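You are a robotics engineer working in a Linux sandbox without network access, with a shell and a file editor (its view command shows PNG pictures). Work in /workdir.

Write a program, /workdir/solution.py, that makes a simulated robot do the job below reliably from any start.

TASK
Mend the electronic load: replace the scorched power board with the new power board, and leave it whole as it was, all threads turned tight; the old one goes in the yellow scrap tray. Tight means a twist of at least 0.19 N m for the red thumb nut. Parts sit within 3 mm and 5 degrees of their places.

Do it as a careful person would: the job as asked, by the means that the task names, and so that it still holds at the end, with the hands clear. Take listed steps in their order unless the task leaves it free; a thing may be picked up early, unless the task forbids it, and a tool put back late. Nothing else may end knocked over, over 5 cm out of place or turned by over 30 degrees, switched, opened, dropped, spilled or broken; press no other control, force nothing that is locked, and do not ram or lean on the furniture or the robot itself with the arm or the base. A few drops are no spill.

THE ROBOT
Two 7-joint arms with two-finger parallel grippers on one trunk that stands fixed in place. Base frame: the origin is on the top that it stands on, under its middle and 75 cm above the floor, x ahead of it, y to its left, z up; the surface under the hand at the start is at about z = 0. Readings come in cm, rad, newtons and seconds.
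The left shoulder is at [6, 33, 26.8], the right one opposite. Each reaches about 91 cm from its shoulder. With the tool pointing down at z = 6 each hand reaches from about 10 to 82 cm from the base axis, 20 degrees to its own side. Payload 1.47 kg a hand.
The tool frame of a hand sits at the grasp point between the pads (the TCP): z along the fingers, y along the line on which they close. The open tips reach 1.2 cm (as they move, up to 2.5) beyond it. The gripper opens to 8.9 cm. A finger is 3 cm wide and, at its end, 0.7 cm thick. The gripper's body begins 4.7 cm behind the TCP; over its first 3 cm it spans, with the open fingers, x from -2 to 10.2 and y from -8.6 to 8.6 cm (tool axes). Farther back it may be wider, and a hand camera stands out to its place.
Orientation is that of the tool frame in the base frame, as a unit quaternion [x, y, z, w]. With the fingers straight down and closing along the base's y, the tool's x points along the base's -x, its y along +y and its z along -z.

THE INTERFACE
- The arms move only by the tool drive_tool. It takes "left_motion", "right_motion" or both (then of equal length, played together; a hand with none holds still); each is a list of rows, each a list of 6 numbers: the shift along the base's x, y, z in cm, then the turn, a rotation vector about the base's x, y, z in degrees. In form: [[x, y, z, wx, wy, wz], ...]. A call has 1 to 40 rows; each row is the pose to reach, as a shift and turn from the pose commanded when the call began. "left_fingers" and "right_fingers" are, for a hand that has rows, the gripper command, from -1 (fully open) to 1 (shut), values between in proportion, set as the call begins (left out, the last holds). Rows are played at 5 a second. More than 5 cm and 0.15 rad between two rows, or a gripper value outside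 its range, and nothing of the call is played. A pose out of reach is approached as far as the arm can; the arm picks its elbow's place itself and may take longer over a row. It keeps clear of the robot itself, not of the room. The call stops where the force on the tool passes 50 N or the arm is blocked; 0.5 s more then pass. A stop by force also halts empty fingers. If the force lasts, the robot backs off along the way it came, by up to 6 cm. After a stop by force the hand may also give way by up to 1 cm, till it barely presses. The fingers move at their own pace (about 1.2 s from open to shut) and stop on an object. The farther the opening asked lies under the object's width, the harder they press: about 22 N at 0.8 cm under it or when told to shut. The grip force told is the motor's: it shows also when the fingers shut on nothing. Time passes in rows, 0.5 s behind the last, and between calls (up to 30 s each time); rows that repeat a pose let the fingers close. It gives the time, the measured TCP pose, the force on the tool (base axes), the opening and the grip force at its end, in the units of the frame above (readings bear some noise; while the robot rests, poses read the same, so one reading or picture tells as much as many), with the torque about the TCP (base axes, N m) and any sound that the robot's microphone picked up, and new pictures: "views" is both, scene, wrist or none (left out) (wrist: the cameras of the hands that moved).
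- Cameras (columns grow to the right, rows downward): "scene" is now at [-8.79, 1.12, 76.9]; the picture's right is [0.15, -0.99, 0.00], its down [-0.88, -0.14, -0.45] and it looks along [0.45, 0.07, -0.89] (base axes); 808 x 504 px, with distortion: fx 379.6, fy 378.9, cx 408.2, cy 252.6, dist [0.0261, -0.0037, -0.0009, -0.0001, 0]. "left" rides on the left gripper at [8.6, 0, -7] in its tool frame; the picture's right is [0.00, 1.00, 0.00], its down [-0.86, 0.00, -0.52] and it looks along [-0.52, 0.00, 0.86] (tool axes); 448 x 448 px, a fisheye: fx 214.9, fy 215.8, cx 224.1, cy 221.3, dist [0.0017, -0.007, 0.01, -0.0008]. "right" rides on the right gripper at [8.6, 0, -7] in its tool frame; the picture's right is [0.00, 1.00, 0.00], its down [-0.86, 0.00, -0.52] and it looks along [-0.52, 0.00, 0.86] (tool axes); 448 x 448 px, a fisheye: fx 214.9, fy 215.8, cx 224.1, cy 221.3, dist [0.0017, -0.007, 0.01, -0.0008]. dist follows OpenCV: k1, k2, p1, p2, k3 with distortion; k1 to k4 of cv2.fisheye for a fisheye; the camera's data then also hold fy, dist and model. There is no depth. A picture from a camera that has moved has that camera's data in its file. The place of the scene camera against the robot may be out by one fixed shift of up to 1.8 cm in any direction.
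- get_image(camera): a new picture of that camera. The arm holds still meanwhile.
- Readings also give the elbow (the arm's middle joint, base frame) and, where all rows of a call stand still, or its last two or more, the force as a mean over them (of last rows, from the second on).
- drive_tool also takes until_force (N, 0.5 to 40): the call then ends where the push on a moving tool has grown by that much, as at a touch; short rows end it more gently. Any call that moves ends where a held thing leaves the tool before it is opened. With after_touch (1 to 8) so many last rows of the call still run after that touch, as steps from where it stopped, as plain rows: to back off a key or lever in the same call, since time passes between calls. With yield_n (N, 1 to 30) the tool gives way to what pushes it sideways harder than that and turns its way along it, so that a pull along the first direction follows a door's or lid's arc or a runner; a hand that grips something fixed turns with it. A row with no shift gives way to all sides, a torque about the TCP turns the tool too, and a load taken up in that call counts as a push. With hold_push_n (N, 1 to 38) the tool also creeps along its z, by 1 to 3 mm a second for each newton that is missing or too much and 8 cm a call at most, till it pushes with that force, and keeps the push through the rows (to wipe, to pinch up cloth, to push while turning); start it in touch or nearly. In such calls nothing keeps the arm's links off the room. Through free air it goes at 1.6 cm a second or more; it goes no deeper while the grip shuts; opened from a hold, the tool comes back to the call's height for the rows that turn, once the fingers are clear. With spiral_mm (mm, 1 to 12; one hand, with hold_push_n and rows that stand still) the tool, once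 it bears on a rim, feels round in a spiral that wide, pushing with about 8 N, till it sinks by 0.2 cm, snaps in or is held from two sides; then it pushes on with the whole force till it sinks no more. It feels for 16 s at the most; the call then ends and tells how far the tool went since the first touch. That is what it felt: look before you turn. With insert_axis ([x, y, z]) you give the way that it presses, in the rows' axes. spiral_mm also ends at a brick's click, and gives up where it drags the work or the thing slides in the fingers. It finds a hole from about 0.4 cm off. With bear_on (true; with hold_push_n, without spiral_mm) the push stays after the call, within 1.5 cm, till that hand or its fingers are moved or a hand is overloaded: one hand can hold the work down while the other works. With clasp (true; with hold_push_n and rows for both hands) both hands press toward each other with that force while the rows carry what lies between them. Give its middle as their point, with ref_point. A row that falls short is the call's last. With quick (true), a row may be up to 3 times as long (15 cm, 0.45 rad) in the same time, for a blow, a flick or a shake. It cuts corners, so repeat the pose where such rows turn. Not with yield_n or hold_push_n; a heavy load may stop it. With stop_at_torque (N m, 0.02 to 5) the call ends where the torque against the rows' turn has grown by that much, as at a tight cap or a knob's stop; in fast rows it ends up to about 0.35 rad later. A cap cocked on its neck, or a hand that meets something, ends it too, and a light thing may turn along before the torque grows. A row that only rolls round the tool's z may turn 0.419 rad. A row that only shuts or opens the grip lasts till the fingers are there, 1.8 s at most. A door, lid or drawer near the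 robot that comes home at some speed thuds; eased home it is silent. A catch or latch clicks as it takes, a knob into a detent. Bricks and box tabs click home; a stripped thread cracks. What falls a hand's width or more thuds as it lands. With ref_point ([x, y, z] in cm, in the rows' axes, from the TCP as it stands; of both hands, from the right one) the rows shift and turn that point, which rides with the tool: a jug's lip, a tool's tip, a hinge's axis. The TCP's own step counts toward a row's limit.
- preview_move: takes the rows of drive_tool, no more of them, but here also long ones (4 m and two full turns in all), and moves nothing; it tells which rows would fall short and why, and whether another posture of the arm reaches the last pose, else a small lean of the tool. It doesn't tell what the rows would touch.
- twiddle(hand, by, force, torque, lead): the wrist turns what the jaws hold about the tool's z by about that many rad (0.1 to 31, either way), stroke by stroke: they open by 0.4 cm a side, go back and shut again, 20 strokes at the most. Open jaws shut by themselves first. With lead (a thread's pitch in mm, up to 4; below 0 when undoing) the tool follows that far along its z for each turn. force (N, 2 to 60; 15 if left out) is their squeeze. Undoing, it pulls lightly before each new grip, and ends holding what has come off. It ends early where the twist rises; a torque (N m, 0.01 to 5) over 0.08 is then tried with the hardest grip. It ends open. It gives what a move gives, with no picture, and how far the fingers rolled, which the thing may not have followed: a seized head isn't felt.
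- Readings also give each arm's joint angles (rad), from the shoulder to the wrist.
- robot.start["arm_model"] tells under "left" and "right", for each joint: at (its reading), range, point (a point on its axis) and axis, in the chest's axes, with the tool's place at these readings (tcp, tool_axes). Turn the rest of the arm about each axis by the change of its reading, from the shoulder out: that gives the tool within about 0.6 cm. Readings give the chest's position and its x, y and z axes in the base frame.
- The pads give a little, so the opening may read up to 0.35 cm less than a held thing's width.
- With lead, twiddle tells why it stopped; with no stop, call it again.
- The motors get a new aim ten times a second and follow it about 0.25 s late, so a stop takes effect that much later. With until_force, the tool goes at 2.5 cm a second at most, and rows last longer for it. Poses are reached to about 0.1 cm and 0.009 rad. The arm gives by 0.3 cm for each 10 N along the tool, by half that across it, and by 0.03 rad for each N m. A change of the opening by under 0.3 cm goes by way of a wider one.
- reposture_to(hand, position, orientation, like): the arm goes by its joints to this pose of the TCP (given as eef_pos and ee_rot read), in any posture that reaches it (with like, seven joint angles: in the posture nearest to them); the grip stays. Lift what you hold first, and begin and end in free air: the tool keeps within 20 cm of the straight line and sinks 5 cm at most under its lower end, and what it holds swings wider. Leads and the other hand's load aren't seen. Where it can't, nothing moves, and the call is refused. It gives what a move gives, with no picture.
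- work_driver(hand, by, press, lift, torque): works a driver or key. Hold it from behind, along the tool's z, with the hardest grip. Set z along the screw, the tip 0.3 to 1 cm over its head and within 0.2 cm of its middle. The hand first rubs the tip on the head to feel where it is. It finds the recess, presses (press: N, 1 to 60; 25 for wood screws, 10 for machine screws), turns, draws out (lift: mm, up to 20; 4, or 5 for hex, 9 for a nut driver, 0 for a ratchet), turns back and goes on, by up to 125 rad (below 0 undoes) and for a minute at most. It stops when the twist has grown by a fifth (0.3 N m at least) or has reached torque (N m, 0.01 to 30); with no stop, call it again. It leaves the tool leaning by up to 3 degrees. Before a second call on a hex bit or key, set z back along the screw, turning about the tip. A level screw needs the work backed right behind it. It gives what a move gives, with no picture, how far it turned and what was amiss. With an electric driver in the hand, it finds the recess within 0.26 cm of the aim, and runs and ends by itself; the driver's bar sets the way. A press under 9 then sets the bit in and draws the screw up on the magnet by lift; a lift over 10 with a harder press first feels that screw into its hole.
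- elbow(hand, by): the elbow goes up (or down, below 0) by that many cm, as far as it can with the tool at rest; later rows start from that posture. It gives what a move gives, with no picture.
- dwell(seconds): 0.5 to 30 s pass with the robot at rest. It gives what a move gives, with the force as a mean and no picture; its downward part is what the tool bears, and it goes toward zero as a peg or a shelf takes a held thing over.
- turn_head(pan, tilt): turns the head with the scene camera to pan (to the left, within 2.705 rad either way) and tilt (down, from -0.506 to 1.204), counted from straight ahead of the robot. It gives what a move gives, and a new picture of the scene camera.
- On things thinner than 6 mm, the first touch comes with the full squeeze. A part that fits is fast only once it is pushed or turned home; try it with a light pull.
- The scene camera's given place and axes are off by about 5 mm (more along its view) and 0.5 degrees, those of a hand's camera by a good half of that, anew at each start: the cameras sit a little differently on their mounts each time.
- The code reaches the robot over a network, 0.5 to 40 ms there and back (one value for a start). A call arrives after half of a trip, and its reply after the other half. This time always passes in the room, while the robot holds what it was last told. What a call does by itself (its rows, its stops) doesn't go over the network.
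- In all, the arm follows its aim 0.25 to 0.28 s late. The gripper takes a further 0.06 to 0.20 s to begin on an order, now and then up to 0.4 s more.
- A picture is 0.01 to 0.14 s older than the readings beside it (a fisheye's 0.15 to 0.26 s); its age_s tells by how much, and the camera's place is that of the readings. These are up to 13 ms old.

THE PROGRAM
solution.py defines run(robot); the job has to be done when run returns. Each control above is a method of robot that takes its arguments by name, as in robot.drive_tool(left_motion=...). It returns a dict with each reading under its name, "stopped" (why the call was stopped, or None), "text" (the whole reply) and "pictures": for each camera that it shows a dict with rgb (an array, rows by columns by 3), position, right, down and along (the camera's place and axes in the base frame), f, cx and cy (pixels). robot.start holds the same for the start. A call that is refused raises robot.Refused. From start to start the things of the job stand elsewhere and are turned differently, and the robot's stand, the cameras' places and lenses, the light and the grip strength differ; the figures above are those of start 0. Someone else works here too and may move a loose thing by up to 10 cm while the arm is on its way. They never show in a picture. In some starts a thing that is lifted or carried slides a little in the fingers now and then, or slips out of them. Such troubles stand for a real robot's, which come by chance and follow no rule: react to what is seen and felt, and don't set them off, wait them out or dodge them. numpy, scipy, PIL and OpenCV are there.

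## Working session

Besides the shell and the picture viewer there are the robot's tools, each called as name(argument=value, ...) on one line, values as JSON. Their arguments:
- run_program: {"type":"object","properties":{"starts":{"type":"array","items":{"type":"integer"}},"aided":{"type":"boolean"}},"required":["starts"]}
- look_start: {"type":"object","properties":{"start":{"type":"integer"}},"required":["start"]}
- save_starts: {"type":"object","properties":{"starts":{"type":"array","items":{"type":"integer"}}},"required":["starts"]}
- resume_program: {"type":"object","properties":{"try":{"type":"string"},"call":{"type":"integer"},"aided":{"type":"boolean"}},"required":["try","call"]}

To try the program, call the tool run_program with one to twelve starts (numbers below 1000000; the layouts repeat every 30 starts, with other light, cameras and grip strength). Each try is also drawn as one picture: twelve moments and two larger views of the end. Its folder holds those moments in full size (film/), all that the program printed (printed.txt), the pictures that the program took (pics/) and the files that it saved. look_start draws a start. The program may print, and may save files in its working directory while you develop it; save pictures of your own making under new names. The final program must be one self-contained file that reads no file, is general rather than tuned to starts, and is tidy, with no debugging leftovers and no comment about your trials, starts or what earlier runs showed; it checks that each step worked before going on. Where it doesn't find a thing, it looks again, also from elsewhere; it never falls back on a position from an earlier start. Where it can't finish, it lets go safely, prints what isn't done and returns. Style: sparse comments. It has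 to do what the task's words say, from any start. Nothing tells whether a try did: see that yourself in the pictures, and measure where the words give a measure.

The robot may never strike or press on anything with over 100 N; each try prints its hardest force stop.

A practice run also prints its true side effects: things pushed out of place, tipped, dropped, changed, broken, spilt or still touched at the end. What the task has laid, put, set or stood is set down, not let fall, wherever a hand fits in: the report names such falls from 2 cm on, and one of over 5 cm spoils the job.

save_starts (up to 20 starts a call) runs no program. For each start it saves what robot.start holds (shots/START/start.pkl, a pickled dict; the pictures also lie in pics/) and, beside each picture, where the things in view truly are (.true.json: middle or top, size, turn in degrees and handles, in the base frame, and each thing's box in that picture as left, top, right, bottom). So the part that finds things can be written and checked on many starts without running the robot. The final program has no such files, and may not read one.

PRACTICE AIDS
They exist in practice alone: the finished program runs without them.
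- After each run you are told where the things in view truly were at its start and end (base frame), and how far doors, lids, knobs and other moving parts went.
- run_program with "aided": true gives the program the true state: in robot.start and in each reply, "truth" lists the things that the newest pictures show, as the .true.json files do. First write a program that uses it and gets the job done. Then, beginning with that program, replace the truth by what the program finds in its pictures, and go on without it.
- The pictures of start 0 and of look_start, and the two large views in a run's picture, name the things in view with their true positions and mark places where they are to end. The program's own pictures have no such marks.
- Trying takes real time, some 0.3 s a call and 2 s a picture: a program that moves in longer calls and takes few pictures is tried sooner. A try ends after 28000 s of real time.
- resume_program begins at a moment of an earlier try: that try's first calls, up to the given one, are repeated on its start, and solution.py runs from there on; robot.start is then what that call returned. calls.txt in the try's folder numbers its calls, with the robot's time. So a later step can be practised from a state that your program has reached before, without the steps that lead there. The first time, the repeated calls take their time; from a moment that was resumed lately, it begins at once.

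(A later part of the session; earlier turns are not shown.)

run_program(starts=[150,151,153,154,157,158,159,160,161,162,166,167])

```text
start 150: the program ran to its end; ended at 836 s after 576 calls; force stops 0; side effects: none; picture: runs/029_start150/film.png
truly, at the start (base frame, cm): new power board middle [15.1, 5.9, 0.9], turned 93.0 degrees; heat sink middle [37.4, 19.0, 6.5], turned -90.0 degrees; cooling fan middle [37.4, 19.0, 9.0], turned -90.0 degrees; white spacer middle [37.4, 13.4, 6.9], turned -90.0 degrees; red thumb nut middle [37.4, 24.6, 9.4], turned -90.0 degrees; red thumb nut middle [37.4, 13.4, 9.4], turned -90.0 degrees; scorched power board middle [36.0, 19.0, 5.5], turned -90.0 degrees; scrap top [43.0, 4.0, 0.4], turned -90.0 degrees; yellow scrap tray middle [43.0, 4.0, 1.4], turned -90.0 degrees; orange cube relay middle [40.5, -8.9, 2.9], turned -90.0 degrees; round buzzer middle [45.5, -8.9, 1.9], turned -90.0 degrees; electronic load leaflet middle [62.6, 16.8, 13.3], turned -85.0 degrees; red driver module middle [35.5, -8.9, 2.1], turned -90.0 degrees; purple driver module middle [45.5, -14.1, 2.1], turned -90.0 degrees; three-way terminal middle [40.5, -14.1, 2.1], turned -90.0 degrees; blue cube relay middle [30.5, -8.9, 2.9], turned -90.0 degrees
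truly, at the end (base frame, cm): new power board middle [36.0, 18.9, 5.5], turned -90.0 degrees; heat sink middle [37.4, 18.9, 6.5], turned -90.0 degrees; cooling fan middle [37.4, 18.8, 9.0], turned -91.0 degrees; white spacer middle [37.4, 13.3, 6.9], turned -52.0 degrees; red thumb nut middle [37.5, 24.5, 9.4], turned 171.0 degrees; red thumb nut middle [37.3, 13.3, 9.4], turned 127.0 degrees; scorched power board middle [43.8, 3.9, 1.3], turned -90.0 degrees; scrap top [43.0, 4.0, 0.4], turned -90.0 degrees; blue cube relay middle [30.5, -8.9, 2.9], turned -90.0 degrees; blue cube relay middle [25.5, -8.9, 2.9], turned -90.0 degrees; yellow flat fuse middle [30.5, -14.1, 2.1], turned -90.0 degrees; red driver module middle [35.5, -8.9, 2.1], turned -90.0 degrees; two-way terminal middle [25.5, -14.1, 2.1], turned -90.0 degrees; four-way terminal middle [35.5, -14.1, 2.1], turned -90.0 degrees; orange cube relay middle [40.5, -8.9, 2.9], turned -90.0 degrees; foam pad middle [35.5, -11.5, 0.8], turned -90.0 degrees
The load is mended.

start 151: the program ran to its end; ended at 811 s after 569 calls; force stops 0; side effects: none; picture: runs/029_start151/film.png
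truly, at the start (base frame, cm): new power board middle [20.8, 24.5, 0.9], turned 56.0 degrees; heat sink middle [37.4, 19.0, 6.5], turned -90.0 degrees; cooling fan middle [37.4, 19.0, 9.0], turned -90.0 degrees; red thumb nut middle [37.4, 24.6, 9.4], turned -90.0 degrees; red thumb nut middle [37.4, 13.4, 9.4], turned -90.0 degrees; scorched power board middle [36.0, 19.0, 5.5], turned -90.0 degrees; scrap top [43.0, 4.0, 0.4], turned -90.0 degrees; electronic load leaflet middle [63.6, 15.2, 13.3], turned -84.0 degrees; orange cube relay middle [40.5, -8.9, 2.9], turned -90.0 degrees; yellow scrap tray middle [43.0, 4.0, 1.4], turned -90.0 degrees; round buzzer middle [45.5, -8.9, 1.9], turned -90.0 degrees; red driver module middle [35.5, -8.9, 2.1], turned -90.0 degrees; purple driver module middle [45.5, -14.1, 2.1], turned -90.0 degrees; three-way terminal middle [40.5, -14.1, 2.1], turned -90.0 degrees; blue cube relay middle [30.5, -8.9, 2.9], turned -90.0 degrees; electronic load middle [36.0, 19.0, 4.6], turned -90.0 degrees
truly, at the end (base frame, cm): new power board middle [36.1, 18.9, 5.5], turned -93.0 degrees; heat sink middle [37.4, 18.8, 6.5], turned -93.0 degrees; cooling fan middle [37.5, 18.9, 9.0], turned -93.0 degrees; white spacer middle [37.2, 13.2, 6.9], turned -113.0 degrees; red thumb nut middle [37.7, 24.4, 9.4], turned -90.0 degrees; red thumb nut middle [37.1, 13.2, 9.4], turned 157.0 degrees; scorched power board middle [44.2, 4.1, 1.3], turned -90.0 degrees; scrap top [43.0, 4.0, 0.4], turned -90.0 degrees; blue cube relay middle [30.5, -8.9, 2.9], turned -90.0 degrees; blue cube relay middle [25.5, -8.9, 2.9], turned -90.0 degrees; yellow flat fuse middle [30.5, -14.1, 2.1], turned -90.0 degrees; red driver module middle [35.5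, -8.9, 2.1], turned -90.0 degrees; two-way terminal middle [25.5, -14.1, 2.1], turned -90.0 degrees; four-way terminal middle [35.5, -14.1, 2.1], turned -90.0 degrees; orange cube relay middle [40.5, -8.9, 2.9], turned -90.0 degrees; foam pad middle [35.5, -11.5, 0.8], turned -90.0 degrees
The load is mended.

start 153: the program ran to its end; ended at 809 s after 560 calls; force stops 0; side effects: none; picture: runs/029_start153/film.png
truly, at the start (base frame, cm): new power board middle [30.1, 0.7, 0.9], turned 139.0 degrees; heat sink middle [37.4, 19.0, 6.5], turned -90.0 degrees; cooling fan middle [37.4, 19.0, 9.0], turned -90.0 degrees; white spacer middle [37.4, 13.4, 6.9], turned -90.0 degrees; red thumb nut middle [37.4, 24.6, 9.4], turned -90.0 degrees; red thumb nut middle [37.4, 13.4, 9.4], turned -90.0 degrees; scorched power board middle [36.0, 19.0, 5.5], turned -90.0 degrees; scrap top [22.9, 16.3, 0.4], turned -169.0 degrees; orange cube relay middle [40.5, -8.9, 2.9], turned -90.0 degrees; round buzzer middle [45.5, -8.9, 1.9], turned -90.0 degrees; purple driver module middle [45.5, -14.1, 2.1], turned -90.0 degrees; red driver module middle [35.5, -8.9, 2.1], turned -90.0 degrees; three-way terminal middle [40.5, -14.1, 2.1], turned -90.0 degrees; blue cube relay middle [30.5, -8.9, 2.9], turned -90.0 degrees; electronic load middle [36.0, 19.0, 4.6], turned -90.0 degrees; four-way terminal middle [35.5, -14.1, 2.1], turned -90.0 degrees
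truly, at the end (base frame, cm): new power board middle [36.1, 19.0, 5.5], turned -90.0 degrees; heat sink middle [37.4, 19.1, 6.5], turned -90.0 degrees; cooling fan middle [37.5, 19.1, 9.0], turned -90.0 degrees; white spacer middle [37.5, 13.4, 6.9], turned -51.0 degrees; red thumb nut middle [37.4, 24.6, 9.4], turned 116.0 degrees; red thumb nut middle [37.5, 13.4, 9.4], turned -41.0 degrees; scorched power board middle [23.2, 15.1, 1.3], turned -158.0 degrees; scrap top [22.9, 16.3, 0.4], turned -169.0 degrees; blue cube relay middle [30.5, -8.9, 2.9], turned -90.0 degrees; blue cube relay middle [25.5, -8.9, 2.9], turned -90.0 degrees; yellow flat fuse middle [30.5, -14.1, 2.1], turned -90.0 degrees; red driver module middle [35.5, -8.9, 2.1], turned -90.0 degrees; two-way terminal middle [25.5, -14.1, 2.1], turned -90.0 degrees; four-way terminal middle [35.5, -14.1, 2.1], turned -90.0 degrees; orange cube relay middle [40.5, -8.9, 2.9], turned -90.0 degrees; foam pad middle [35.5, -11.5, 0.8], turned -90.0 degrees
right nut: it slipped out of the fingers
The load is mended.

start 154: the program ran to its end; ended at 929 s after 687 calls; force stops 0; side effects: none; picture: runs/029_start154/film.png
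truly, at the start (base frame, cm): new power board middle [23.9, 27.0, 0.9], turned -78.0 degrees; heat sink middle [37.4, 19.0, 6.5], turned -90.0 degrees; cooling fan middle [37.4, 19.0, 9.0], turned -90.0 degrees; white spacer middle [37.4, 13.4, 6.9], turned -90.0 degrees; red thumb nut middle [37.4, 24.6, 9.4], turned -90.0 degrees; red thumb nut middle [37.4, 13.4, 9.4], turned -90.0 degrees; scorched power board middle [36.0, 19.0, 5.5], turned -90.0 degrees; scrap top [36.2, 0.0, 0.4], turned 95.0 degrees; electronic load leaflet middle [60.3, 18.3, 13.3], turned -105.0 degrees; round buzzer middle [45.5, -8.9, 1.9], turned -90.0 degrees; orange cube relay middle [40.5, -8.9, 2.9], turned -90.0 degrees; purple driver module middle [45.5, -14.1, 2.1], turned -90.0 degrees; yellow scrap tray middle [36.2, 0.0, 1.4], turned 95.0 degrees; red driver module middle [35.5, -8.9, 2.1], turned -90.0 degrees; three-way terminal middle [40.5, -14.1, 2.1], turned -90.0 degrees; blue cube relay middle [30.5, -8.9, 2.9], turned -90.0 degrees
truly, at the end (base frame, cm): new power board middle [36.1, 19.0, 5.5], turned -90.0 degrees; heat sink middle [37.4, 19.0, 6.5], turned -90.0 degrees; cooling fan middle [37.4, 19.0, 9.0], turned -91.0 degrees; white spacer middle [37.4, 13.5, 6.9], turned -51.0 degrees; red thumb nut middle [37.4, 24.6, 9.4], turned 136.0 degrees; red thumb nut middle [37.4, 13.4, 9.4], turned 103.0 degrees; scorched power board middle [37.1, 0.2, 1.3], turned -85.0 degrees; scrap top [36.2, 0.0, 0.4], turned 95.0 degrees; blue cube relay middle [30.5, -8.9, 2.9], turned -90.0 degrees; blue cube relay middle [25.5, -8.9, 2.9], turned -90.0 degrees; yellow flat fuse middle [30.5, -14.1, 2.1], turned -90.0 degrees; red driver module middle [35.5,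 -8.9, 2.1], turned -90.0 degrees; two-way terminal middle [25.5, -14.1, 2.1], turned -90.0 degrees; four-way terminal middle [35.5, -14.1, 2.1], turned -90.0 degrees; orange cube relay middle [40.5, -8.9, 2.9], turned -90.0 degrees; foam pad middle [35.5, -11.5, 0.8], turned -90.0 degrees
The load is mended.

start 157: the program ran to its end; ended at 1221 s after 837 calls; force stops 0; side effects: none; picture: runs/029_start157/film.png
truly, at the start (base frame, cm): new power board middle [18.3, 29.5, 0.9], turned 71.0 degrees; heat sink middle [32.4, 29.0, 6.5], turned -90.0 degrees; cooling fan middle [32.4, 29.0, 9.0], turned -90.0 degrees; white spacer middle [32.4, 34.6, 6.9], turned -90.0 degrees; white spacer middle [32.4, 23.4, 6.9], turned -90.0 degrees; red thumb nut middle [32.4, 34.6, 9.4], turned -90.0 degrees; red thumb nut middle [32.4, 23.4, 9.4], turned -90.0 degrees; scorched power board middle [31.0, 29.0, 5.5], turned -90.0 degrees; scrap top [12.7, 11.0, 0.4], turned -94.0 degrees; round buzzer middle [40.5, 1.1, 1.9], turned -90.0 degrees; purple driver module middle [40.5, -4.1, 2.1], turned -90.0 degrees; orange cube relay middle [35.5, 1.1, 2.9], turned -90.0 degrees; three-way terminal middle [35.5, -4.1, 2.1], turned -90.0 degrees; red driver module middle [30.5, 1.1, 2.1], turned -90.0 degrees; four-way terminal middle [30.5, -4.1, 2.1], turned -90.0 degrees; relay controller leaflet middle [58.9, -20.0, 13.3], turned -90.0 degrees
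truly, at the end (base frame, cm): new power board middle [31.0, 28.9, 5.5], turned -90.0 degrees; heat sink middle [32.4, 28.9, 6.5], turned -90.0 degrees; cooling fan middle [32.4, 28.9, 9.0], turned -91.0 degrees; white spacer middle [32.5, 34.6, 6.9], turned -92.0 degrees; white spacer middle [32.4, 23.3, 6.9], turned -69.0 degrees; red thumb nut middle [32.4, 34.5, 9.4], turned 3.0 degrees; red thumb nut middle [32.4, 23.3, 9.4], turned 107.0 degrees; scorched power board middle [13.4, 10.7, 1.3], turned -94.0 degrees; scrap top [12.7, 11.0, 0.4], turned -94.0 degrees; four-way terminal middle [30.5, -4.1, 2.1], turned -90.0 degrees; yellow flat fuse middle [25.5, -4.1, 2.1], turned -90.0 degrees; three-way terminal middle [35.5, -4.1, 2.1], turned -90.0 degrees; blue cube relay middle [25.5, 1.1, 2.9], turned -90.0 degrees; orange cube relay middle [35.5, 1.1, 2.9], turned -90.0 degrees; red driver module middle [30.5, 1.1, 2.1], turned -90.0 degrees; foam pad middle [30.5, -1.5, 0.8], turned -90.0 degrees
scorched board: the scorched board does not go into the tray
scorched board: the scorched board does not go into the tray
scorched board: the scorched board does not go into the tray
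new board: the new board needs another grip
left nut: the hand did not get where it was sent
left nut: the hand did not get where it was sent
left nut: there is no free way for the hand
The load is mended.

start 158: the program ran to its end; ended at 810 s after 576 calls; force stops 0; side effects: none; picture: runs/029_start158/film.png
truly, at the start (base frame, cm): new power board middle [22.1, 29.4, 0.9], turned -75.0 degrees; heat sink middle [37.4, 19.0, 6.5], turned -90.0 degrees; cooling fan middle [37.4, 19.0, 9.0], turned -90.0 degrees; red thumb nut middle [37.4, 24.6, 9.4], turned -90.0 degrees; red thumb nut middle [37.4, 13.4, 9.4], turned -90.0 degrees; scorched power board middle [36.0, 19.0, 5.5], turned -90.0 degrees; scrap top [38.2, 1.5, 0.4], turned 176.0 degrees; orange cube relay middle [40.5, -8.9, 2.9], turned -90.0 degrees; round buzzer middle [45.5, -8.9, 1.9], turned -90.0 degrees; yellow scrap tray middle [38.2, 1.5, 1.4], turned 176.0 degrees; electronic load leaflet middle [62.6, 18.8, 13.3], turned -91.0 degrees; red driver module middle [35.5, -8.9, 2.1], turned -90.0 degrees; purple driver module middle [45.5, -14.1, 2.1], turned -90.0 degrees; three-way terminal middle [40.5, -14.1, 2.1], turned -90.0 degrees; blue cube relay middle [30.5, -8.9, 2.9], turned -90.0 degrees; four-way terminal middle [35.5, -14.1, 2.1], turned -90.0 degrees
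truly, at the end (base frame, cm): new power board middle [36.0, 19.1, 5.5], turned -90.0 degrees; heat sink middle [37.4, 19.0, 6.5], turned -90.0 degrees; cooling fan middle [37.4, 19.0, 9.0], turned -90.0 degrees; white spacer middle [37.5, 13.4, 6.9], turned -69.0 degrees; red thumb nut middle [37.4, 24.6, 9.4], turned 132.0 degrees; red thumb nut middle [37.4, 13.4, 9.4], turned 152.0 degrees; scorched power board middle [38.3, 2.4, 1.3], turned -15.0 degrees; scrap top [38.2, 1.5, 0.4], turned 176.0 degrees; blue cube relay middle [30.5, -8.9, 2.9], turned -90.0 degrees; blue cube relay middle [25.5, -8.9, 2.9], turned -90.0 degrees; yellow flat fuse middle [30.5, -14.1, 2.1], turned -90.0 degrees; red driver module middle [35.5, -8.9, 2.1], turned -90.0 degrees; two-way terminal middle [25.5, -14.1, 2.1], turned -90.0 degrees; four-way terminal middle [35.5, -14.1, 2.1], turned -90.0 degrees; orange cube relay middle [40.5, -8.9, 2.9], turned -90.0 degrees; foam pad middle [35.5, -11.5, 0.8], turned -90.0 degrees
The load is mended.

start 159: the program ran to its end; ended at 800 s after 538 calls; force stops 0; side effects: none; picture: runs/029_start159/film.png
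truly, at the start (base frame, cm): new power board middle [25.1, 5.0, 0.9], turned 69.0 degrees; heat sink middle [37.4, 19.0, 6.5], turned -90.0 degrees; cooling fan middle [37.4, 19.0, 9.0], turned -90.0 degrees; white spacer middle [37.4, 13.4, 6.9], turned -90.0 degrees; red thumb nut middle [37.4, 24.6, 9.4], turned -90.0 degrees; red thumb nut middle [37.4, 13.4, 9.4], turned -90.0 degrees; scorched power board middle [36.0, 19.0, 5.5], turned -90.0 degrees; scrap top [43.0, 4.0, 0.4], turned -90.0 degrees; orange cube relay middle [40.5, -8.9, 2.9], turned -90.0 degrees; red driver module middle [35.5, -8.9, 2.1], turned -90.0 degrees; blue cube relay middle [30.5, -8.9, 2.9], turned -90.0 degrees; round buzzer middle [45.5, -8.9, 1.9], turned -90.0 degrees; three-way terminal middle [40.5, -14.1, 2.1], turned -90.0 degrees; electronic load leaflet middle [62.5, 24.7, 13.3], turned -85.0 degrees; four-way terminal middle [35.5, -14.1, 2.1], turned -90.0 degrees; purple driver module middle [45.5, -14.1, 2.1], turned -90.0 degrees
truly, at the end (base frame, cm): new power board middle [36.0, 18.9, 5.5], turned -91.0 degrees; heat sink middle [37.4, 18.9, 6.5], turned -90.0 degrees; cooling fan middle [37.4, 18.8, 9.0], turned -91.0 degrees; white spacer middle [37.3, 13.3, 6.9], turned -51.0 degrees; red thumb nut middle [37.5, 24.5, 9.4], turned 178.0 degrees; red thumb nut middle [37.4, 13.3, 9.4], turned -13.0 degrees; scorched power board middle [44.1, 3.9, 1.3], turned -90.0 degrees; scrap top [43.0, 4.0, 0.4], turned -90.0 degrees; blue cube relay middle [30.5, -8.9, 2.9], turned -90.0 degrees; blue cube relay middle [25.5, -8.9, 2.9], turned -90.0 degrees; yellow flat fuse middle [30.5, -14.1, 2.1], turned -90.0 degrees; red driver module middle [35.5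, -8.9, 2.1], turned -90.0 degrees; two-way terminal middle [25.5, -14.1, 2.1], turned -90.0 degrees; four-way terminal middle [35.5, -14.1, 2.1], turned -90.0 degrees; orange cube relay middle [40.5, -8.9, 2.9], turned -90.0 degrees; foam pad middle [35.5, -11.5, 0.8], turned -90.0 degrees
The load is mended.

start 160: the program ran to its end; ended at 804 s after 550 calls; force stops 0; side effects: none; picture: runs/029_start160/film.png
truly, at the start (base frame, cm): new power board middle [25.2, 3.0, 0.9], turned 129.0 degrees; heat sink middle [37.4, 19.0, 6.5], turned -90.0 degrees; cooling fan middle [37.4, 19.0, 9.0], turned -90.0 degrees; white spacer middle [37.4, 13.4, 6.9], turned -90.0 degrees; red thumb nut middle [37.4, 24.6, 9.4], turned -90.0 degrees; red thumb nut middle [37.4, 13.4, 9.4], turned -90.0 degrees; scorched power board middle [36.0, 19.0, 5.5], turned -90.0 degrees; scrap top [43.0, 4.0, 0.4], turned -90.0 degrees; orange cube relay middle [40.5, -8.9, 2.9], turned -90.0 degrees; red driver module middle [35.5, -8.9, 2.1], turned -90.0 degrees; blue cube relay middle [30.5, -8.9, 2.9], turned -90.0 degrees; electronic load middle [36.0, 19.0, 4.6], turned -90.0 degrees; round buzzer middle [45.5, -8.9, 1.9], turned -90.0 degrees; three-way terminal middle [40.5, -14.1, 2.1], turned -90.0 degrees; four-way terminal middle [35.5, -14.1, 2.1], turned -90.0 degrees; electronic load leaflet middle [61.8, 20.4, 13.3], turned -90.0 degrees
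truly, at the end (base frame, cm): new power board middle [35.9, 18.7, 5.5], turned -93.0 degrees; heat sink middle [37.3, 18.7, 6.5], turned -93.0 degrees; cooling fan middle [37.3, 18.6, 9.0], turned -93.0 degrees; white spacer middle [37.0, 13.0, 6.9], turned -71.0 degrees; red thumb nut middle [37.6, 24.2, 9.4], turned 73.0 degrees; red thumb nut middle [37.0, 13.0, 9.4], turned 155.0 degrees; scorched power board middle [44.2, 3.9, 1.3], turned -90.0 degrees; scrap top [43.0, 4.0, 0.4], turned -90.0 degrees; blue cube relay middle [30.5, -8.9, 2.9], turned -90.0 degrees; blue cube relay middle [25.5, -8.9, 2.9], turned -90.0 degrees; yellow flat fuse middle [30.5, -14.1, 2.1], turned -90.0 degrees; red driver module middle [35.5, -8.9, 2.1], turned -90.0 degrees; two-way terminal middle [25.5, -14.1, 2.1], turned -90.0 degrees; four-way terminal middle [35.5, -14.1, 2.1], turned -90.0 degrees; orange cube relay middle [40.5, -8.9, 2.9], turned -90.0 degrees; foam pad middle [35.5, -11.5, 0.8], turned -90.0 degrees
heat sink: the hand did not get where it was sent
The load is mended.

start 161: the program ran to its end; ended at 1028 s after 794 calls; force stops 0; side effects: none; picture: runs/029_start161/film.png
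truly, at the start (base frame, cm): new power board middle [17.8, 20.8, 0.9], turned -137.0 degrees; heat sink middle [37.4, 19.0, 6.5], turned -90.0 degrees; cooling fan middle [37.4, 19.0, 9.0], turned -90.0 degrees; red thumb nut middle [37.4, 24.6, 9.4], turned -90.0 degrees; red thumb nut middle [37.4, 13.4, 9.4], turned -90.0 degrees; scorched power board middle [36.0, 19.0, 5.5], turned -90.0 degrees; scrap top [43.0, 4.0, 0.4], turned -90.0 degrees; orange cube relay middle [40.5, -8.9, 2.9], turned -90.0 degrees; yellow scrap tray middle [43.0, 4.0, 1.4], turned -90.0 degrees; round buzzer middle [45.5, -8.9, 1.9], turned -90.0 degrees; red driver module middle [35.5, -8.9, 2.1], turned -90.0 degrees; purple driver module middle [45.5, -14.1, 2.1], turned -90.0 degrees; three-way terminal middle [40.5, -14.1, 2.1], turned -90.0 degrees; blue cube relay middle [30.5, -8.9, 2.9], turned -90.0 degrees; electronic load middle [36.0, 19.0, 4.6], turned -90.0 degrees; four-way terminal middle [35.5, -14.1, 2.1], turned -90.0 degrees
truly, at the end (base frame, cm): new power board middle [36.0, 19.0, 5.5], turned -91.0 degrees; heat sink middle [37.5, 19.0, 6.5], turned -91.0 degrees; cooling fan middle [37.4, 19.0, 9.0], turned -90.0 degrees; white spacer middle [37.5, 13.4, 6.9], turned 90.0 degrees; red thumb nut middle [37.5, 24.6, 9.4], turned 161.0 degrees; red thumb nut middle [37.4, 13.4, 9.4], turned -101.0 degrees; scorched power board middle [44.4, 4.1, 1.3], turned -90.0 degrees; scrap top [43.0, 4.0, 0.4], turned -90.0 degrees; blue cube relay middle [30.5, -8.9, 2.9], turned -90.0 degrees; blue cube relay middle [25.5, -8.9, 2.9], turned -90.0 degrees; yellow flat fuse middle [30.5, -14.1, 2.1], turned -90.0 degrees; red driver module middle [35.5,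 -8.9, 2.1], turned -90.0 degrees; two-way terminal middle [25.5, -14.1, 2.1], turned -90.0 degrees; four-way terminal middle [35.5, -14.1, 2.1], turned -90.0 degrees; orange cube relay middle [40.5, -8.9, 2.9], turned -90.0 degrees; foam pad middle [35.5, -11.5, 0.8], turned -90.0 degrees
left spacer: the fingers met something above the left spacer
left nut: the left nut does not get tight
The load is mended.

start 162: the program ran to its end; ended at 814 s after 555 calls; force stops 0; side effects: none; picture: runs/029_start162/film.png
truly, at the start (base frame, cm): new power board middle [8.3, 16.9, 0.9], turned 174.0 degrees; heat sink middle [37.4, 19.0, 6.5], turned -90.0 degrees; cooling fan middle [37.4, 19.0, 9.0], turned -90.0 degrees; red thumb nut middle [37.4, 24.6, 9.4], turned -90.0 degrees; red thumb nut middle [37.4, 13.4, 9.4], turned -90.0 degrees; scorched power board middle [36.0, 19.0, 5.5], turned -90.0 degrees; scrap top [43.0, 4.0, 0.4], turned -90.0 degrees; orange cube relay middle [40.5, -8.9, 2.9], turned -90.0 degrees; round buzzer middle [45.5, -8.9, 1.9], turned -90.0 degrees; electronic load middle [36.0, 19.0, 4.6], turned -90.0 degrees; yellow scrap tray middle [43.0, 4.0, 1.4], turned -90.0 degrees; red driver module middle [35.5, -8.9, 2.1], turned -90.0 degrees; purple driver module middle [45.5, -14.1, 2.1], turned -90.0 degrees; three-way terminal middle [40.5, -14.1, 2.1], turned -90.0 degrees; blue cube relay middle [30.5, -8.9, 2.9], turned -90.0 degrees; four-way terminal middle [35.5, -14.1, 2.1], turned -90.0 degrees
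truly, at the end (base frame, cm): new power board middle [36.0, 19.0, 5.5], turned -91.0 degrees; heat sink middle [37.4, 19.1, 6.5], turned -90.0 degrees; cooling fan middle [37.5, 19.0, 9.0], turned -90.0 degrees; white spacer middle [37.4, 13.4, 6.9], turned -68.0 degrees; red thumb nut middle [37.4, 24.6, 9.4], turned 167.0 degrees; red thumb nut middle [37.4, 13.4, 9.4], turned 152.0 degrees; scorched power board middle [44.1, 4.0, 1.3], turned -90.0 degrees; scrap top [43.0, 4.0, 0.4], turned -90.0 degrees; blue cube relay middle [30.5, -8.9, 2.9], turned -90.0 degrees; blue cube relay middle [25.5, -8.9, 2.9], turned -90.0 degrees; yellow flat fuse middle [30.5, -14.1, 2.1], turned -90.0 degrees; red driver module middle [35.5, -8.9, 2.1], turned -90.0 degrees; two-way terminal middle [25.5, -14.1, 2.1], turned -90.0 degrees; four-way terminal middle [35.5, -14.1, 2.1], turned -90.0 degrees; orange cube relay middle [40.5, -8.9, 2.9], turned -90.0 degrees; foam pad middle [35.5, -11.5, 0.8], turned -90.0 degrees
The load is mended.

start 166: the program ran to its end; ended at 830 s after 571 calls; force stops 0; side effects: none; picture: runs/029_start166/film.png
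truly, at the start (base frame, cm): new power board middle [22.4, 12.9, 0.9], turned 106.0 degrees; heat sink middle [37.4, 24.0, 6.5], turned -90.0 degrees; cooling fan middle [37.4, 24.0, 9.0], turned -90.0 degrees; white spacer middle [37.4, 29.6, 6.9], turned -90.0 degrees; red thumb nut middle [37.4, 29.6, 9.4], turned -90.0 degrees; red thumb nut middle [37.4, 18.4, 9.4], turned -90.0 degrees; scorched power board middle [36.0, 24.0, 5.5], turned -90.0 degrees; scrap top [37.1, 5.8, 0.4], turned 100.0 degrees; orange cube relay middle [40.5, -3.9, 2.9], turned -90.0 degrees; yellow scrap tray middle [37.1, 5.8, 1.4], turned 100.0 degrees; red driver module middle [35.5, -3.9, 2.1], turned -90.0 degrees; blue cube relay middle [30.5, -3.9, 2.9], turned -90.0 degrees; round buzzer middle [45.5, -3.9, 1.9], turned -90.0 degrees; electronic load middle [36.0, 24.0, 4.6], turned -90.0 degrees; blue cube relay middle [25.5, -3.9, 2.9], turned -90.0 degrees; three-way terminal middle [40.5, -9.1, 2.1], turned -90.0 degrees
truly, at the end (base frame, cm): new power board middle [36.0, 24.0, 5.5], turned -89.0 degrees; heat sink middle [37.4, 24.0, 6.5], turned -90.0 degrees; cooling fan middle [37.4, 24.0, 9.0], turned -90.0 degrees; white spacer middle [37.4, 29.5, 6.9], turned -52.0 degrees; white spacer middle [37.4, 18.3, 6.9], turned -69.0 degrees; red thumb nut middle [37.4, 29.6, 9.4], turned 33.0 degrees; red thumb nut middle [37.4, 18.4, 9.4], turned -127.0 degrees; scorched power board middle [37.7, 5.8, 1.3], turned -92.0 degrees; scrap top [37.1, 5.8, 0.4], turned 100.0 degrees; blue cube relay middle [30.5, -3.9, 2.9], turned -90.0 degrees; yellow flat fuse middle [30.5, -9.1, 2.1], turned -90.0 degrees; blue cube relay middle [25.5, -3.9, 2.9], turned -90.0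 degrees; two-way terminal middle [25.5, -9.1, 2.1], turned -90.0 degrees; four-way terminal middle [35.5, -9.1, 2.1], turned -90.0 degrees; red driver module middle [35.5, -3.9, 2.1], turned -90.0 degrees; foam pad middle [35.5, -6.5, 0.8], turned -90.0 degrees
The load is mended.

start 167: the program ran to its end; ended at 826 s after 769 calls; force stops 0; side effects: none; picture: runs/029_start167/film.png
truly, at the start (base frame, cm): new power board middle [3.3, 17.0, 0.9], turned -131.0 degrees; heat sink middle [27.4, 19.0, 6.5], turned -90.0 degrees; cooling fan middle [27.4, 19.0, 9.0], turned -90.0 degrees; white spacer middle [27.4, 24.6, 6.9], turned -90.0 degrees; white spacer middle [27.4, 13.4, 6.9], turned -90.0 degrees; red thumb nut middle [27.4, 24.6, 9.4], turned -90.0 degrees; red thumb nut middle [27.4, 13.4, 9.4], turned -90.0 degrees; scorched power board middle [26.0, 19.0, 5.5], turned -90.0 degrees; scrap top [33.0, 4.0, 0.4], turned -90.0 degrees; electronic load leaflet middle [57.8, 16.2, 13.3], turned -91.0 degrees; electronic load middle [26.0, 19.0, 4.6], turned -90.0 degrees; round buzzer middle [35.5, -8.9, 1.9], turned -90.0 degrees; yellow scrap tray middle [33.0, 4.0, 1.4], turned -90.0 degrees; orange cube relay middle [30.5, -8.9, 2.9], turned -90.0 degrees; purple driver module middle [35.5, -14.1, 2.1], turned -90.0 degrees; three-way terminal middle [30.5, -14.1, 2.1], turned -90.0 degrees
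truly, at the end (base frame, cm): new power board middle [26.1, 19.0, 5.5], turned -90.0 degrees; heat sink middle [27.4, 19.1, 6.5], turned -90.0 degrees; cooling fan middle [27.4, 19.1, 9.0], turned -91.0 degrees; white spacer middle [27.5, 24.6, 6.9], turned -52.0 degrees; white spacer middle [27.4, 13.5, 6.9], turned -51.0 degrees; red thumb nut middle [27.4, 24.6, 9.4], turned 30.0 degrees; red thumb nut middle [27.4, 13.4, 9.4], turned 170.0 degrees; scorched power board middle [34.2, 4.1, 1.3], turned -90.0 degrees; scrap top [33.0, 4.0, 0.4], turned -90.0 degrees; orange cube relay middle [30.5, -8.9, 2.9], turned -90.0 degrees; red driver module middle [25.5, -8.9, 2.1], turned -90.0 degrees; round buzzer middle [35.5, -8.9, 1.9], turned -90.0 degrees; three-way terminal middle [30.5, -14.1, 2.1], turned -90.0 degrees; blue cube relay middle [20.5, -8.9, 2.9], turned -90.0 degrees; four-way terminal middle [25.5, -14.1, 2.1], turned -90.0 degrees; purple driver module middle [35.5, -14.1, 2.1], turned -90.0 degrees
The load is mended.
```

```bash
cd /workdir; echo 157; cat runs/029_start157/notes.txt | sed -n '/STEP put the scorched/,/STEP fit the heat sink/p' | cut -c1-200 | head -120
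```

```text
157
 290   25  492.5 STEP put the scorched board in the tray
 293   25  492.5 grasp scorched board [-90   0   0   0]
 294   25  492.5 travel 0 30 top 12.7
 296   25  500.9 go [28.26 28.92 10.79] -90 err [ 0.22 -0.59 -0.46] [-0.24 -0.08 -0.09] None
 297   26  500.9 spot load [0.9] [30.92 28.9  -0.  ] -0.2 0.08
 298   26  502.0 go [28.25 28.92 10.29] -90 err [ 0.48 -0.16 -0.56] [-0.24 -0.08  0.07] None
 303   26  506.6 travel 0 23 top 13.4
 304   26  512.1 go [10.81 11.18  7.17] -95 err [-0.35  0.27  1.5 ] [0.01 0.16 0.37] None
 305   27  512.1 hold scorched board [0.37 0.55] [-0.07  0.01  0.15] [ -0.01 -19.52   0.04]
 305   27  512.1 spot scrap tray [0.81] [12.64 10.8  -0.  ] -4.7 0.28
 306   27  513.3 go [10.68 10.94  6.87] -95 err [-0.17 -0.42  1.  ] [0.01 0.16 0.28] None
 307   27  515.7 lower scorched board True 0.7 [-0.16  0.31]
 307   27  515.7 TROUBLE scorched board the scorched board does not go into the tray
 310   27  517.8 travel 0 2 top 7.3
 311   27  519.2 go [10.68 10.94  7.17] -95 err [0.23 0.38 0.5 ] [0.01 0.16 0.28] None
 312   28  519.2 hold scorched board [0.26 0.53] [-0.05  0.01  0.17] [ -0.02 -16.46   0.11]
 312   28  519.2 spot scrap tray [0.77] [12.66 10.8  -0.  ] -4.8 0.02
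 314   28  519.2 travel 0 4 top 7.8
 315   28  521.0 go [10.61 10.04  7.21] -95 err [1.   0.15 0.08] [-0.09  0.11 -0.09] None
 316   29  521.0 hold scorched board [0.45 0.72] [ 0.07 -0.01  0.51] [-0.01 16.91  0.06]
 316   29  521.0 spot scrap tray [0.92] [12.63 10.91 -0.  ] -4.5 0.15
 317   29  522.2 go [10.58 10.15  6.91] -94 err [0.86 0.38 0.08] [-0.09  0.11 -0.33] None
 318   29  524.4 lower scorched board True 1.18 [-0.26 -0.43]
 318   29  524.4 TROUBLE scorched board the scorched board does not go into the tray
 321   29  526.5 travel 0 2 top 7.8
 322   29  527.8 go [10.58 10.15  7.21] -94 err [-0.54 -0.02  0.28] [-0.09  0.11 -0.33] None
 323   30  527.8 hold scorched board [0.42 0.61] [-0.    0.    0.32] [-0.03  6.97  0.16]
 323   30  527.8 spot scrap tray [0.9] [12.64 10.9  -0.  ] -4.6 0.04
 324   30  529.0 go [10.6  10.14  6.91] -95 err [-0.4   0.08 -0.42] [-0.09  0.11 -0.21] None
 325   30  531.1 lower scorched board True 1.18 [ 0.16 -1.04]
 325   30  531.1 TROUBLE scorched board the scorched board does not go into the tray
 328   30  533.2 travel 0 2 top 7.8
 329   30  534.6 go [10.6  10.14  7.21] -95 err [-0.9  -0.52  0.18] [-0.09  0.11 -0.21] None
 330   31  534.6 hold scorched board [0.43 0.74] [0.04 0.   0.44] [-0.04 12.25  0.15]
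 330   31  534.6 spot scrap tray [0.9] [12.64 10.9  -0.  ] -4.7 0.01
 332   31  534.6 travel 0 3 top 8.0
 333   31  536.2 go [10.64 10.76  7.77] -94 err [-0.75 -0.84  0.37] [ 0.17 -0.03  0.13] None
 334   32  536.2 hold scorched board [0.65 0.74] [-0.01 -0.    0.04] [-0.02  4.04  0.06]
 334   32  536.2 spot scrap tray [0.6  0.51 0.5  0.12 0.49 0.51 0.47] [12.64 10.73 -0.  ] -4.7 0.18
 335   32  537.9 go [10.64 10.59  7.47] -94 err [-0.03 -1.13  0.07] [ 0.17 -0.03  0.18] None
 336   32  541.1 lower scorched board True 0.28 [0.29 1.4 ]
 339   32  545.0 go [10.64 10.59  7.45] -94 err [ 0.47  0.72 -0.49] [ 0.13 -0.03  0.13] None
 340   33  545.0 spot scorched board [0.85] [13.35 10.68  0.4 ] -3.9 0.08
 340   33  545.0 STEP fit the new board
 357   33  545.0 grasp new board [90 24  0  0]
 358   33  545.0 travel 0 9 top 7.4
 359   33  547.9 go [20.44 27.66  6.55] -109 err [0.31 0.08 0.66] [ 0.05 -0.21  0.15] None
 360   34  547.9 spot new board [0.94] [18.26 29.48  0.  ] 161.2 0.05
 361   34  549.1 go [20.45 27.65  6.  ] -109 err [0.05 0.41 0.54] [ 0.05 -0.21 -0.17] None
 366   34  553.6 travel 0 30 top 9.6
 367   34  560.6 go [ 9.87 -9.36  6.97] 45 err [-0.67 -0.61 -0.41] [-0.24  0.01 -0.16] None
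 368   35  560.6 hold new board [0.5  0.84] [ 0.2  -0.02 -0.03] [0.05 0.71 0.16]
 368   35  560.6 vacant 240 0.0625
 369   35  561.9 go [ 9.94 -9.26  6.38] 45 err [-0.61 -0.88  0.2 ] [0.21 0.01 0.17] None
 370   35  564.7 lower new board True 0.14 [0.4  1.65]
 373   35  568.6 go [ 9.94 -9.27  6.43] 45 err [1.02 0.36 0.31] [0.12 0.11 0.12] None
 374   36  568.6 spot new board [0.97] [ 11.06 -11.89  -0.  ] -44.8 0.14
 374   36  568.6 TROUBLE new board the new board needs another grip
 380   36  571.9 grasp new board [-90   0   0   0]
 381   36  571.9 travel 0 24 top 9.4
 383   36  579.2 go [  9.17 -10.01   6.19] -135 err [0.54 0.7  0.14] [ 0.21  0.09 -0.14] None
 384   37  579.2 spot new board [0.85] [ 11.03 -11.87  -0.  ] -44.4 0.07
 385   37  580.4 go [  9.12 -10.     5.69] -134 err [-0.08  0.39  0.84] [-0.32 -0.13 -0.1 ] None
 390   37  584.7 travel 0 36 top 13.4
 391   37  592.9 go [28.25 28.95  9.25] -90 err [-0.72 -0.36 -0.4 ] [ 0.    0.   -0.01] None
 392   38  592.9 hold new board [0.68 0.68] [ 0.03 -0.02  0.03] [-0.03  0.28 -0.02]
 392   38  592.9 spot load [0.92] [30.92 28.93 -0.  ] -0.1 0.02
 393   38  594.1 go [28.25 28.95  8.55] -90 err [-0.62  0.25  0.4 ] [0.   0.   0.02] None
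 394   38  596.0 lower new board True 0.32 [0.58 0.06]
 396   38  598.3 go [28.24 28.96  9.25] -90 err [ 0.48 -0.39 -0.99] [0.   0.   0.02] None
 397   39  598.3 hold new board [0.71 0.73] [ 0.06 -0.01 -0.  ] [-0.02  0.28 -0.05]
 397   39  598.3 spot load [0.91] [30.93 28.93 -0.  ] -0.2 0.02
 398   39  599.5 go [28.26 28.96  8.55] -90 err [ 0.55 -0.   -0.1 ] [0.   0.   0.06] None
 399   39  601.2 lower new board True 0.33 [0.15 0.13]
 401   39  603.0 go [28.36 28.94  8.55] -90 err [-0.25  0.73 -0.6 ] [0.   0.   0.05] None
 402   39  604.6 lower new board True 0.33 [1.6 0.2]
 404   39  606.4 go [28.15 28.98  8.55] -91 err [-0.46  0.36  0.7 ] [ 0.  0. -0.] None
 405   39  608.8 lower new board True 0.32 [ 0.04 -0.54]
 407   39  610.8 go [28.31 29.06  8.55] -90 err [ 0.6   0.24 -0.4 ] [ 0.16 -0.    0.06] None
 408   39  612.5 lower new board True 0.43 [0.45 1.32]
 410   39  614.7 go [28.32 29.06  9.25] -90 err [ 0.29 -0.5  -0.5 ] [-0.04  0.    0.05] None
 411   40  614.7 hold new board [0.7  0.72] [ 0.05 -0.01 -0.02] [-0.04  0.76 -0.  ]
 411   40  614.7 spot load [0.88] [30.93 28.92 -0.  ] -0.2 0.01
 412   40  615.9 go [28.2  28.84  8.55] -90 err [-0.53 -0.59 -0.6 ] [ 0.08 -0.08  0.06] None
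 413   40  618.3 lower new board True -0.03 [-0.18 -0.82]
 416   40  622.5 go [28.2  28.83 10.79] -90 err [ 0.01 -0.95  0.01] [-0.02  0.02  0.04] None
 417   41  622.5 spot load [0.97] [30.92 28.91 -0.  ] -0.2 0.02
 417   41  622.5 seat new board 0.88 [-0.06 -0.01  0.04] [ 0.61 -0.29  0.25]
 417   41  622.5 STEP fit the heat sink
```

```bash
cd /workdir; echo 157; cat runs/029_start157/notes.txt | sed -n '/STEP screw on the left nut/,$p' | grep -v "stroke" | cut -c1-200 | head -70; echo 160;  grep -B12 -A8 "did not get" runs/029_start160/notes.txt | cut -c1-220
```

```text
157
 655   56  928.6 STEP screw on the left nut
 657   56  928.6 arc left nut [   6.   -170.84  -38.84]
 659   56  928.6 grasp left nut [340   6   0   0]
 660   56  928.6 travel 0 10 top 14.7
 661   56  931.6 go [20.23 20.84  6.42] -20 err [-0.49 -0.13  0.92] [0.13 0.15 0.21] None
 662   57  931.6 spot left nut [1.02] [20.02 20.93 -0.  ] -1.5 0.03
 663   57  932.8 go [20.26 20.84  5.92] -20 err [-0.1   0.06  0.32] [0.13 0.15 0.21] None
 669   57  937.1 travel 2 43 top 18.0
 671   57  946.8 ODD [('right hand out of reach, approached as far as the arm can', 'row 2 (row 2: the arm is stretched; short by 0.3 cm and 0.0 rad)')]
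 672   57  947.7 go [32.11 31.13 14.09] -40 err [0. 0. 0.] [0. 0. 0.] out of reach
 672   57  947.7 TROUBLE left nut the hand did not get where it was sent
 676   57  949.8 arc left nut [  10.   -182.84  -38.84]
 679   57  949.8 travel 2 43 top 18.0
 681   57  959.3 ODD [('right hand out of reach, approached as far as the arm can', 'row 2 (row 2: the arm is stretched; short by 0.4 cm and 0.0 rad)')]
 682   57  960.4 go [32.12 31.19 14.24] -39 err [0. 0. 0.] [0. 0. 0.] out of reach
 682   57  960.4 TROUBLE left nut the hand did not get where it was sent
 687   57  962.6 arc left nut [  14.   -170.84  -38.84]
 689   57  962.6 travel 0 7 top 17.2
 690   57  966.4 go [32.62 34.3  13.59] -39 err [-1.79 -1.63  0.59] [ 0.1   0.17 -0.03] None
 691   58  966.4 hold left nut [0.3  0.34] [ 0.17 -0.01 -0.03] [0.   3.82 0.  ]
 691   58  966.4 spot load [0.94] [30.91 28.9  -0.  ] -0.5 0.1
 692   58  967.7 go [32.57 34.32 12.89] -39 err [-0.05 -1.04 -0.01] [ 0.1   0.17 -0.07] None
 697   58  967.7 TROUBLE left nut there is no free way for the hand
 698   58  968.5 ODD [('right hand out of reach, approached as far as the arm can', 'row 1 (row 1: the arm is stretched; short by 0.4 cm and 0.0 rad)')]
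 704   58  974.0 arc left nut [  10.   -170.84  -38.84]
 707   58  974.0 travel 2 43 top 18.0
 709   58  986.1 go [32.57 34.32 13.59] -39 err [ 0.55 -0.54  1.09] [ 0.06 -0.3   0.06] None
 710   59  986.1 hold left nut [0.4  0.44] [ 0.11 -0.01 -0.03] [ 0.    3.97 -0.  ]
 710   59  986.1 spot load [0.96] [30.93 28.89 -0.  ] -0.4 0.04
 711   59  987.3 go [32.56 34.33 12.89] -39 err [0.52 0.08 0.79] [ 0.18  0.03 -0.02] None
 712   59  988.9 touch 0.74 [0.58 0.32]
 716   59  999.6 go [32.73 34.2  12.58] -39 err [0.55 0.75 1.03] [-0.16  0.05 -0.19] None
 720   59 1010.5 go [32.73 34.2  12.53] -39 err [ 0.25 -0.35  0.19] [-0.07 -0.12  0.16] None
 724   59 1021.1 go [32.73 34.2  12.49] -39 err [ 1.05 -0.25 -0.06] [ 0.09  0.08 -0.2 ] None
 728   59 1032.5 go [32.73 34.2  12.44] -39 err [ 0.55  0.85 -0.7 ] [-0.04  0.    0.02] None
 732   59 1043.2 go [32.73 34.2  12.39] -39 err [ 0.15  0.05 -0.04] [ 0.08 -0.04  0.12] None
 736   59 1054.7 go [32.73 34.2  12.35] -39 err [-0.35 -0.05 -0.28] [ 0.14 -0.18 -0.01] None
 740   59 1065.8 go [32.73 34.2  12.3 ] -39 err [-0.25 -0.55 -0.02] [ 0.19 -0.08  0.11] None
 744   59 1076.4 go [32.73 34.2  12.26] -39 err [-0.15  0.35  0.54] [-0.18 -0.08  0.17] None
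 748   59 1087.1 go [32.73 34.2  12.21] -39 err [ 0.35 -0.25 -0.41] [-0.01  0.12 -0.09] None
 752   59 1097.7 go [32.73 34.2  12.16] -39 err [ 0.55 -0.95 -0.25] [-0.07  0.26  0.03] None
 756   59 1108.8 go [32.73 34.2  12.12] -39 err [ 0.05  0.25 -0.29] [0.11 0.07 0.01] None
 760   59 1119.7 go [32.73 34.2  12.07] -39 err [-0.55 -0.45  0.07] [-0.15  0.05 -0.08] None
 764   59 1130.7 go [32.73 34.2  12.03] -39 err [ 0.35  0.15 -0.57] [0.01 0.11 0.13] None
 768   59 1141.8 go [32.73 34.2  11.98] -39 err [ 0.45  0.05 -0.51] [ 0.23 -0.21 -0.23] None
 772   59 1152.7 go [32.73 34.2  11.94] -39 err [ 0.25  0.35 -0.06] [-0.19 -0.06 -0.08] None
 776   59 1162.0 go [32.73 34.2  11.9 ] -39 err [0.05 0.35 0.7 ] [0.13 0.06 0.26] None
 790   59 1172.5 twists [0.09 0.1  0.06 0.13 0.14 0.2  0.22 0.26 0.23 0.15 0.2  0.12 0.12] 22.8
 792   59 1176.1 go [32.73 34.2  11.9 ] -39 err [ 0.25 -0.05 -0.1 ] [-0.14 -0.33  0.15] None
 796   59 1180.2 go [32.73 34.2  11.9 ] -39 err [ 0.45  0.25 -0.1 ] [-0.07 -0.1   0.01] None
 810   59 1190.9 twists [0.09 0.1  0.06 0.13 0.14 0.2  0.22 0.26 0.23 0.15 0.2  0.12 0.12 0.25 0.19 0.15 0.12 0.1  0.07 0.08 0.24 0.26 0.19 0.11 0.13 0.06] 22.6
 812   59 1194.3 go [32.73 34.2  11.9 ] -39 err [-0.15  0.35 -0.  ] [ 0.25 -0.23  0.13] None
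 816   59 1198.6 go [32.73 34.2  11.9 ] -39 err [-0.15 -0.55  0.2 ] [-0.15 -0.32  0.01] None
 830   59 1209.3 twists [0.09 0.1  0.06 0.13 0.14 0.2  0.22 0.26 0.23 0.15 0.2  0.12 0.12 0.25 0.19 0.15 0.12 0.1  0.07 0.08 0.24 0.26 0.19 0.11 0.13 0.06 0.2  0.25 0.21 0.19 0.14 0.1  0.04 0.2  0.27 
 833   59 1213.0 go [32.37 34.03 14.9 ] -91 err [-0.77  1.19 -0.35] [ 0.06 -0.14  0.41] None
 834   60 1213.0 spot load [0.77] [30.93 28.92 -0.  ] -0.4 0.05
 834   60 1213.0 seat left nut 0.94 [-0.02  0.02  0.07] [ 0.01 -0.35 -0.01]
 836   60 1215.2 travel 0 18 top 20.0
 837   60 1220.5 go [30. -8. 20.] 0 err [ 0.2 -1.1 -0.6] [-0.11  0.11  0.  ] None
160
 312   32  444.8 go [37.34 18.89 13.61] 0 err [-0.11 -0.03 -0.1 ] [-0.03  0.03 -0.  ] None
 313   33  444.8 hold heat sink [0.23 0.43] [-0.09 -0.02  0.57] [ 0.1   0.92 -0.03]
 313   33  444.8 spot load [0.95] [36.02 18.9   0.  ] -0.6 0.04
 314   33  446.0 go [37.33 18.89 12.91] -1 err [ 0.02 -0.02  0.2 ] [-0.   -0.23  0.22] None
 315   33  447.8 lower heat sink True 3.92 [-0.07  0.25]
 317   33  449.6 go [37.44 18.89 12.91] 0 err [-0.98  0.1   0.7 ] [ 0.11 -0.11  0.06] None
 318   33  453.9 lower heat sink True 0.61 [0.49 0.56]
 319   33  471.0 ODD [('the right tool went since the first touch', [-0.06, -0.17, -0.04])]
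 319   33  471.0 spiral 0.56 None
 321   33  474.7 go [37.22 18.89 12.91] -1 err [ 1.22 -1.24 -1.5 ] [-0.23 -0.23 -2.26] None
 322   33  475.9 lower heat sink True 4.02 [ 0.08 -1.18]
 324   33  477.8 go [37.38 18.99 12.91] -1 err [-0.14 -1.47  0.2 ] [-0.34  0.35 -2.3 ] None
 324   33  477.8 TROUBLE heat sink the hand did not get where it was sent
 327   33  479.9 travel 0 4 top 15.9
 328   33  481.7 go [37.33 18.89 13.61] -1 err [0.52 1.98 0.3 ] [ 0.34 -0.35  0.1 ] None
 329   34  481.7 hold heat sink [0.16 0.44] [ 0.03 -0.01  0.57] [ 0.07  5.07 -0.04]
 329   34  481.7 spot load [0.94] [35.9  18.72  0.  ] -2.4 0.52
 331   34  481.7 travel 0 2 top 14.3
 332   34  483.2 go [36.88 18.69 14.16] -2 err [0.64 1.93 0.18] [0.36 0.02 0.36] None
 333   35  483.2 hold heat sink [0.42 0.66] [ 0.12 -0.03 -0.06] [ 0.18 -5.51 -0.08]
 333   35  483.2 spot load [0.93] [35.97 18.67  0.  ] -2.5 0.1
```

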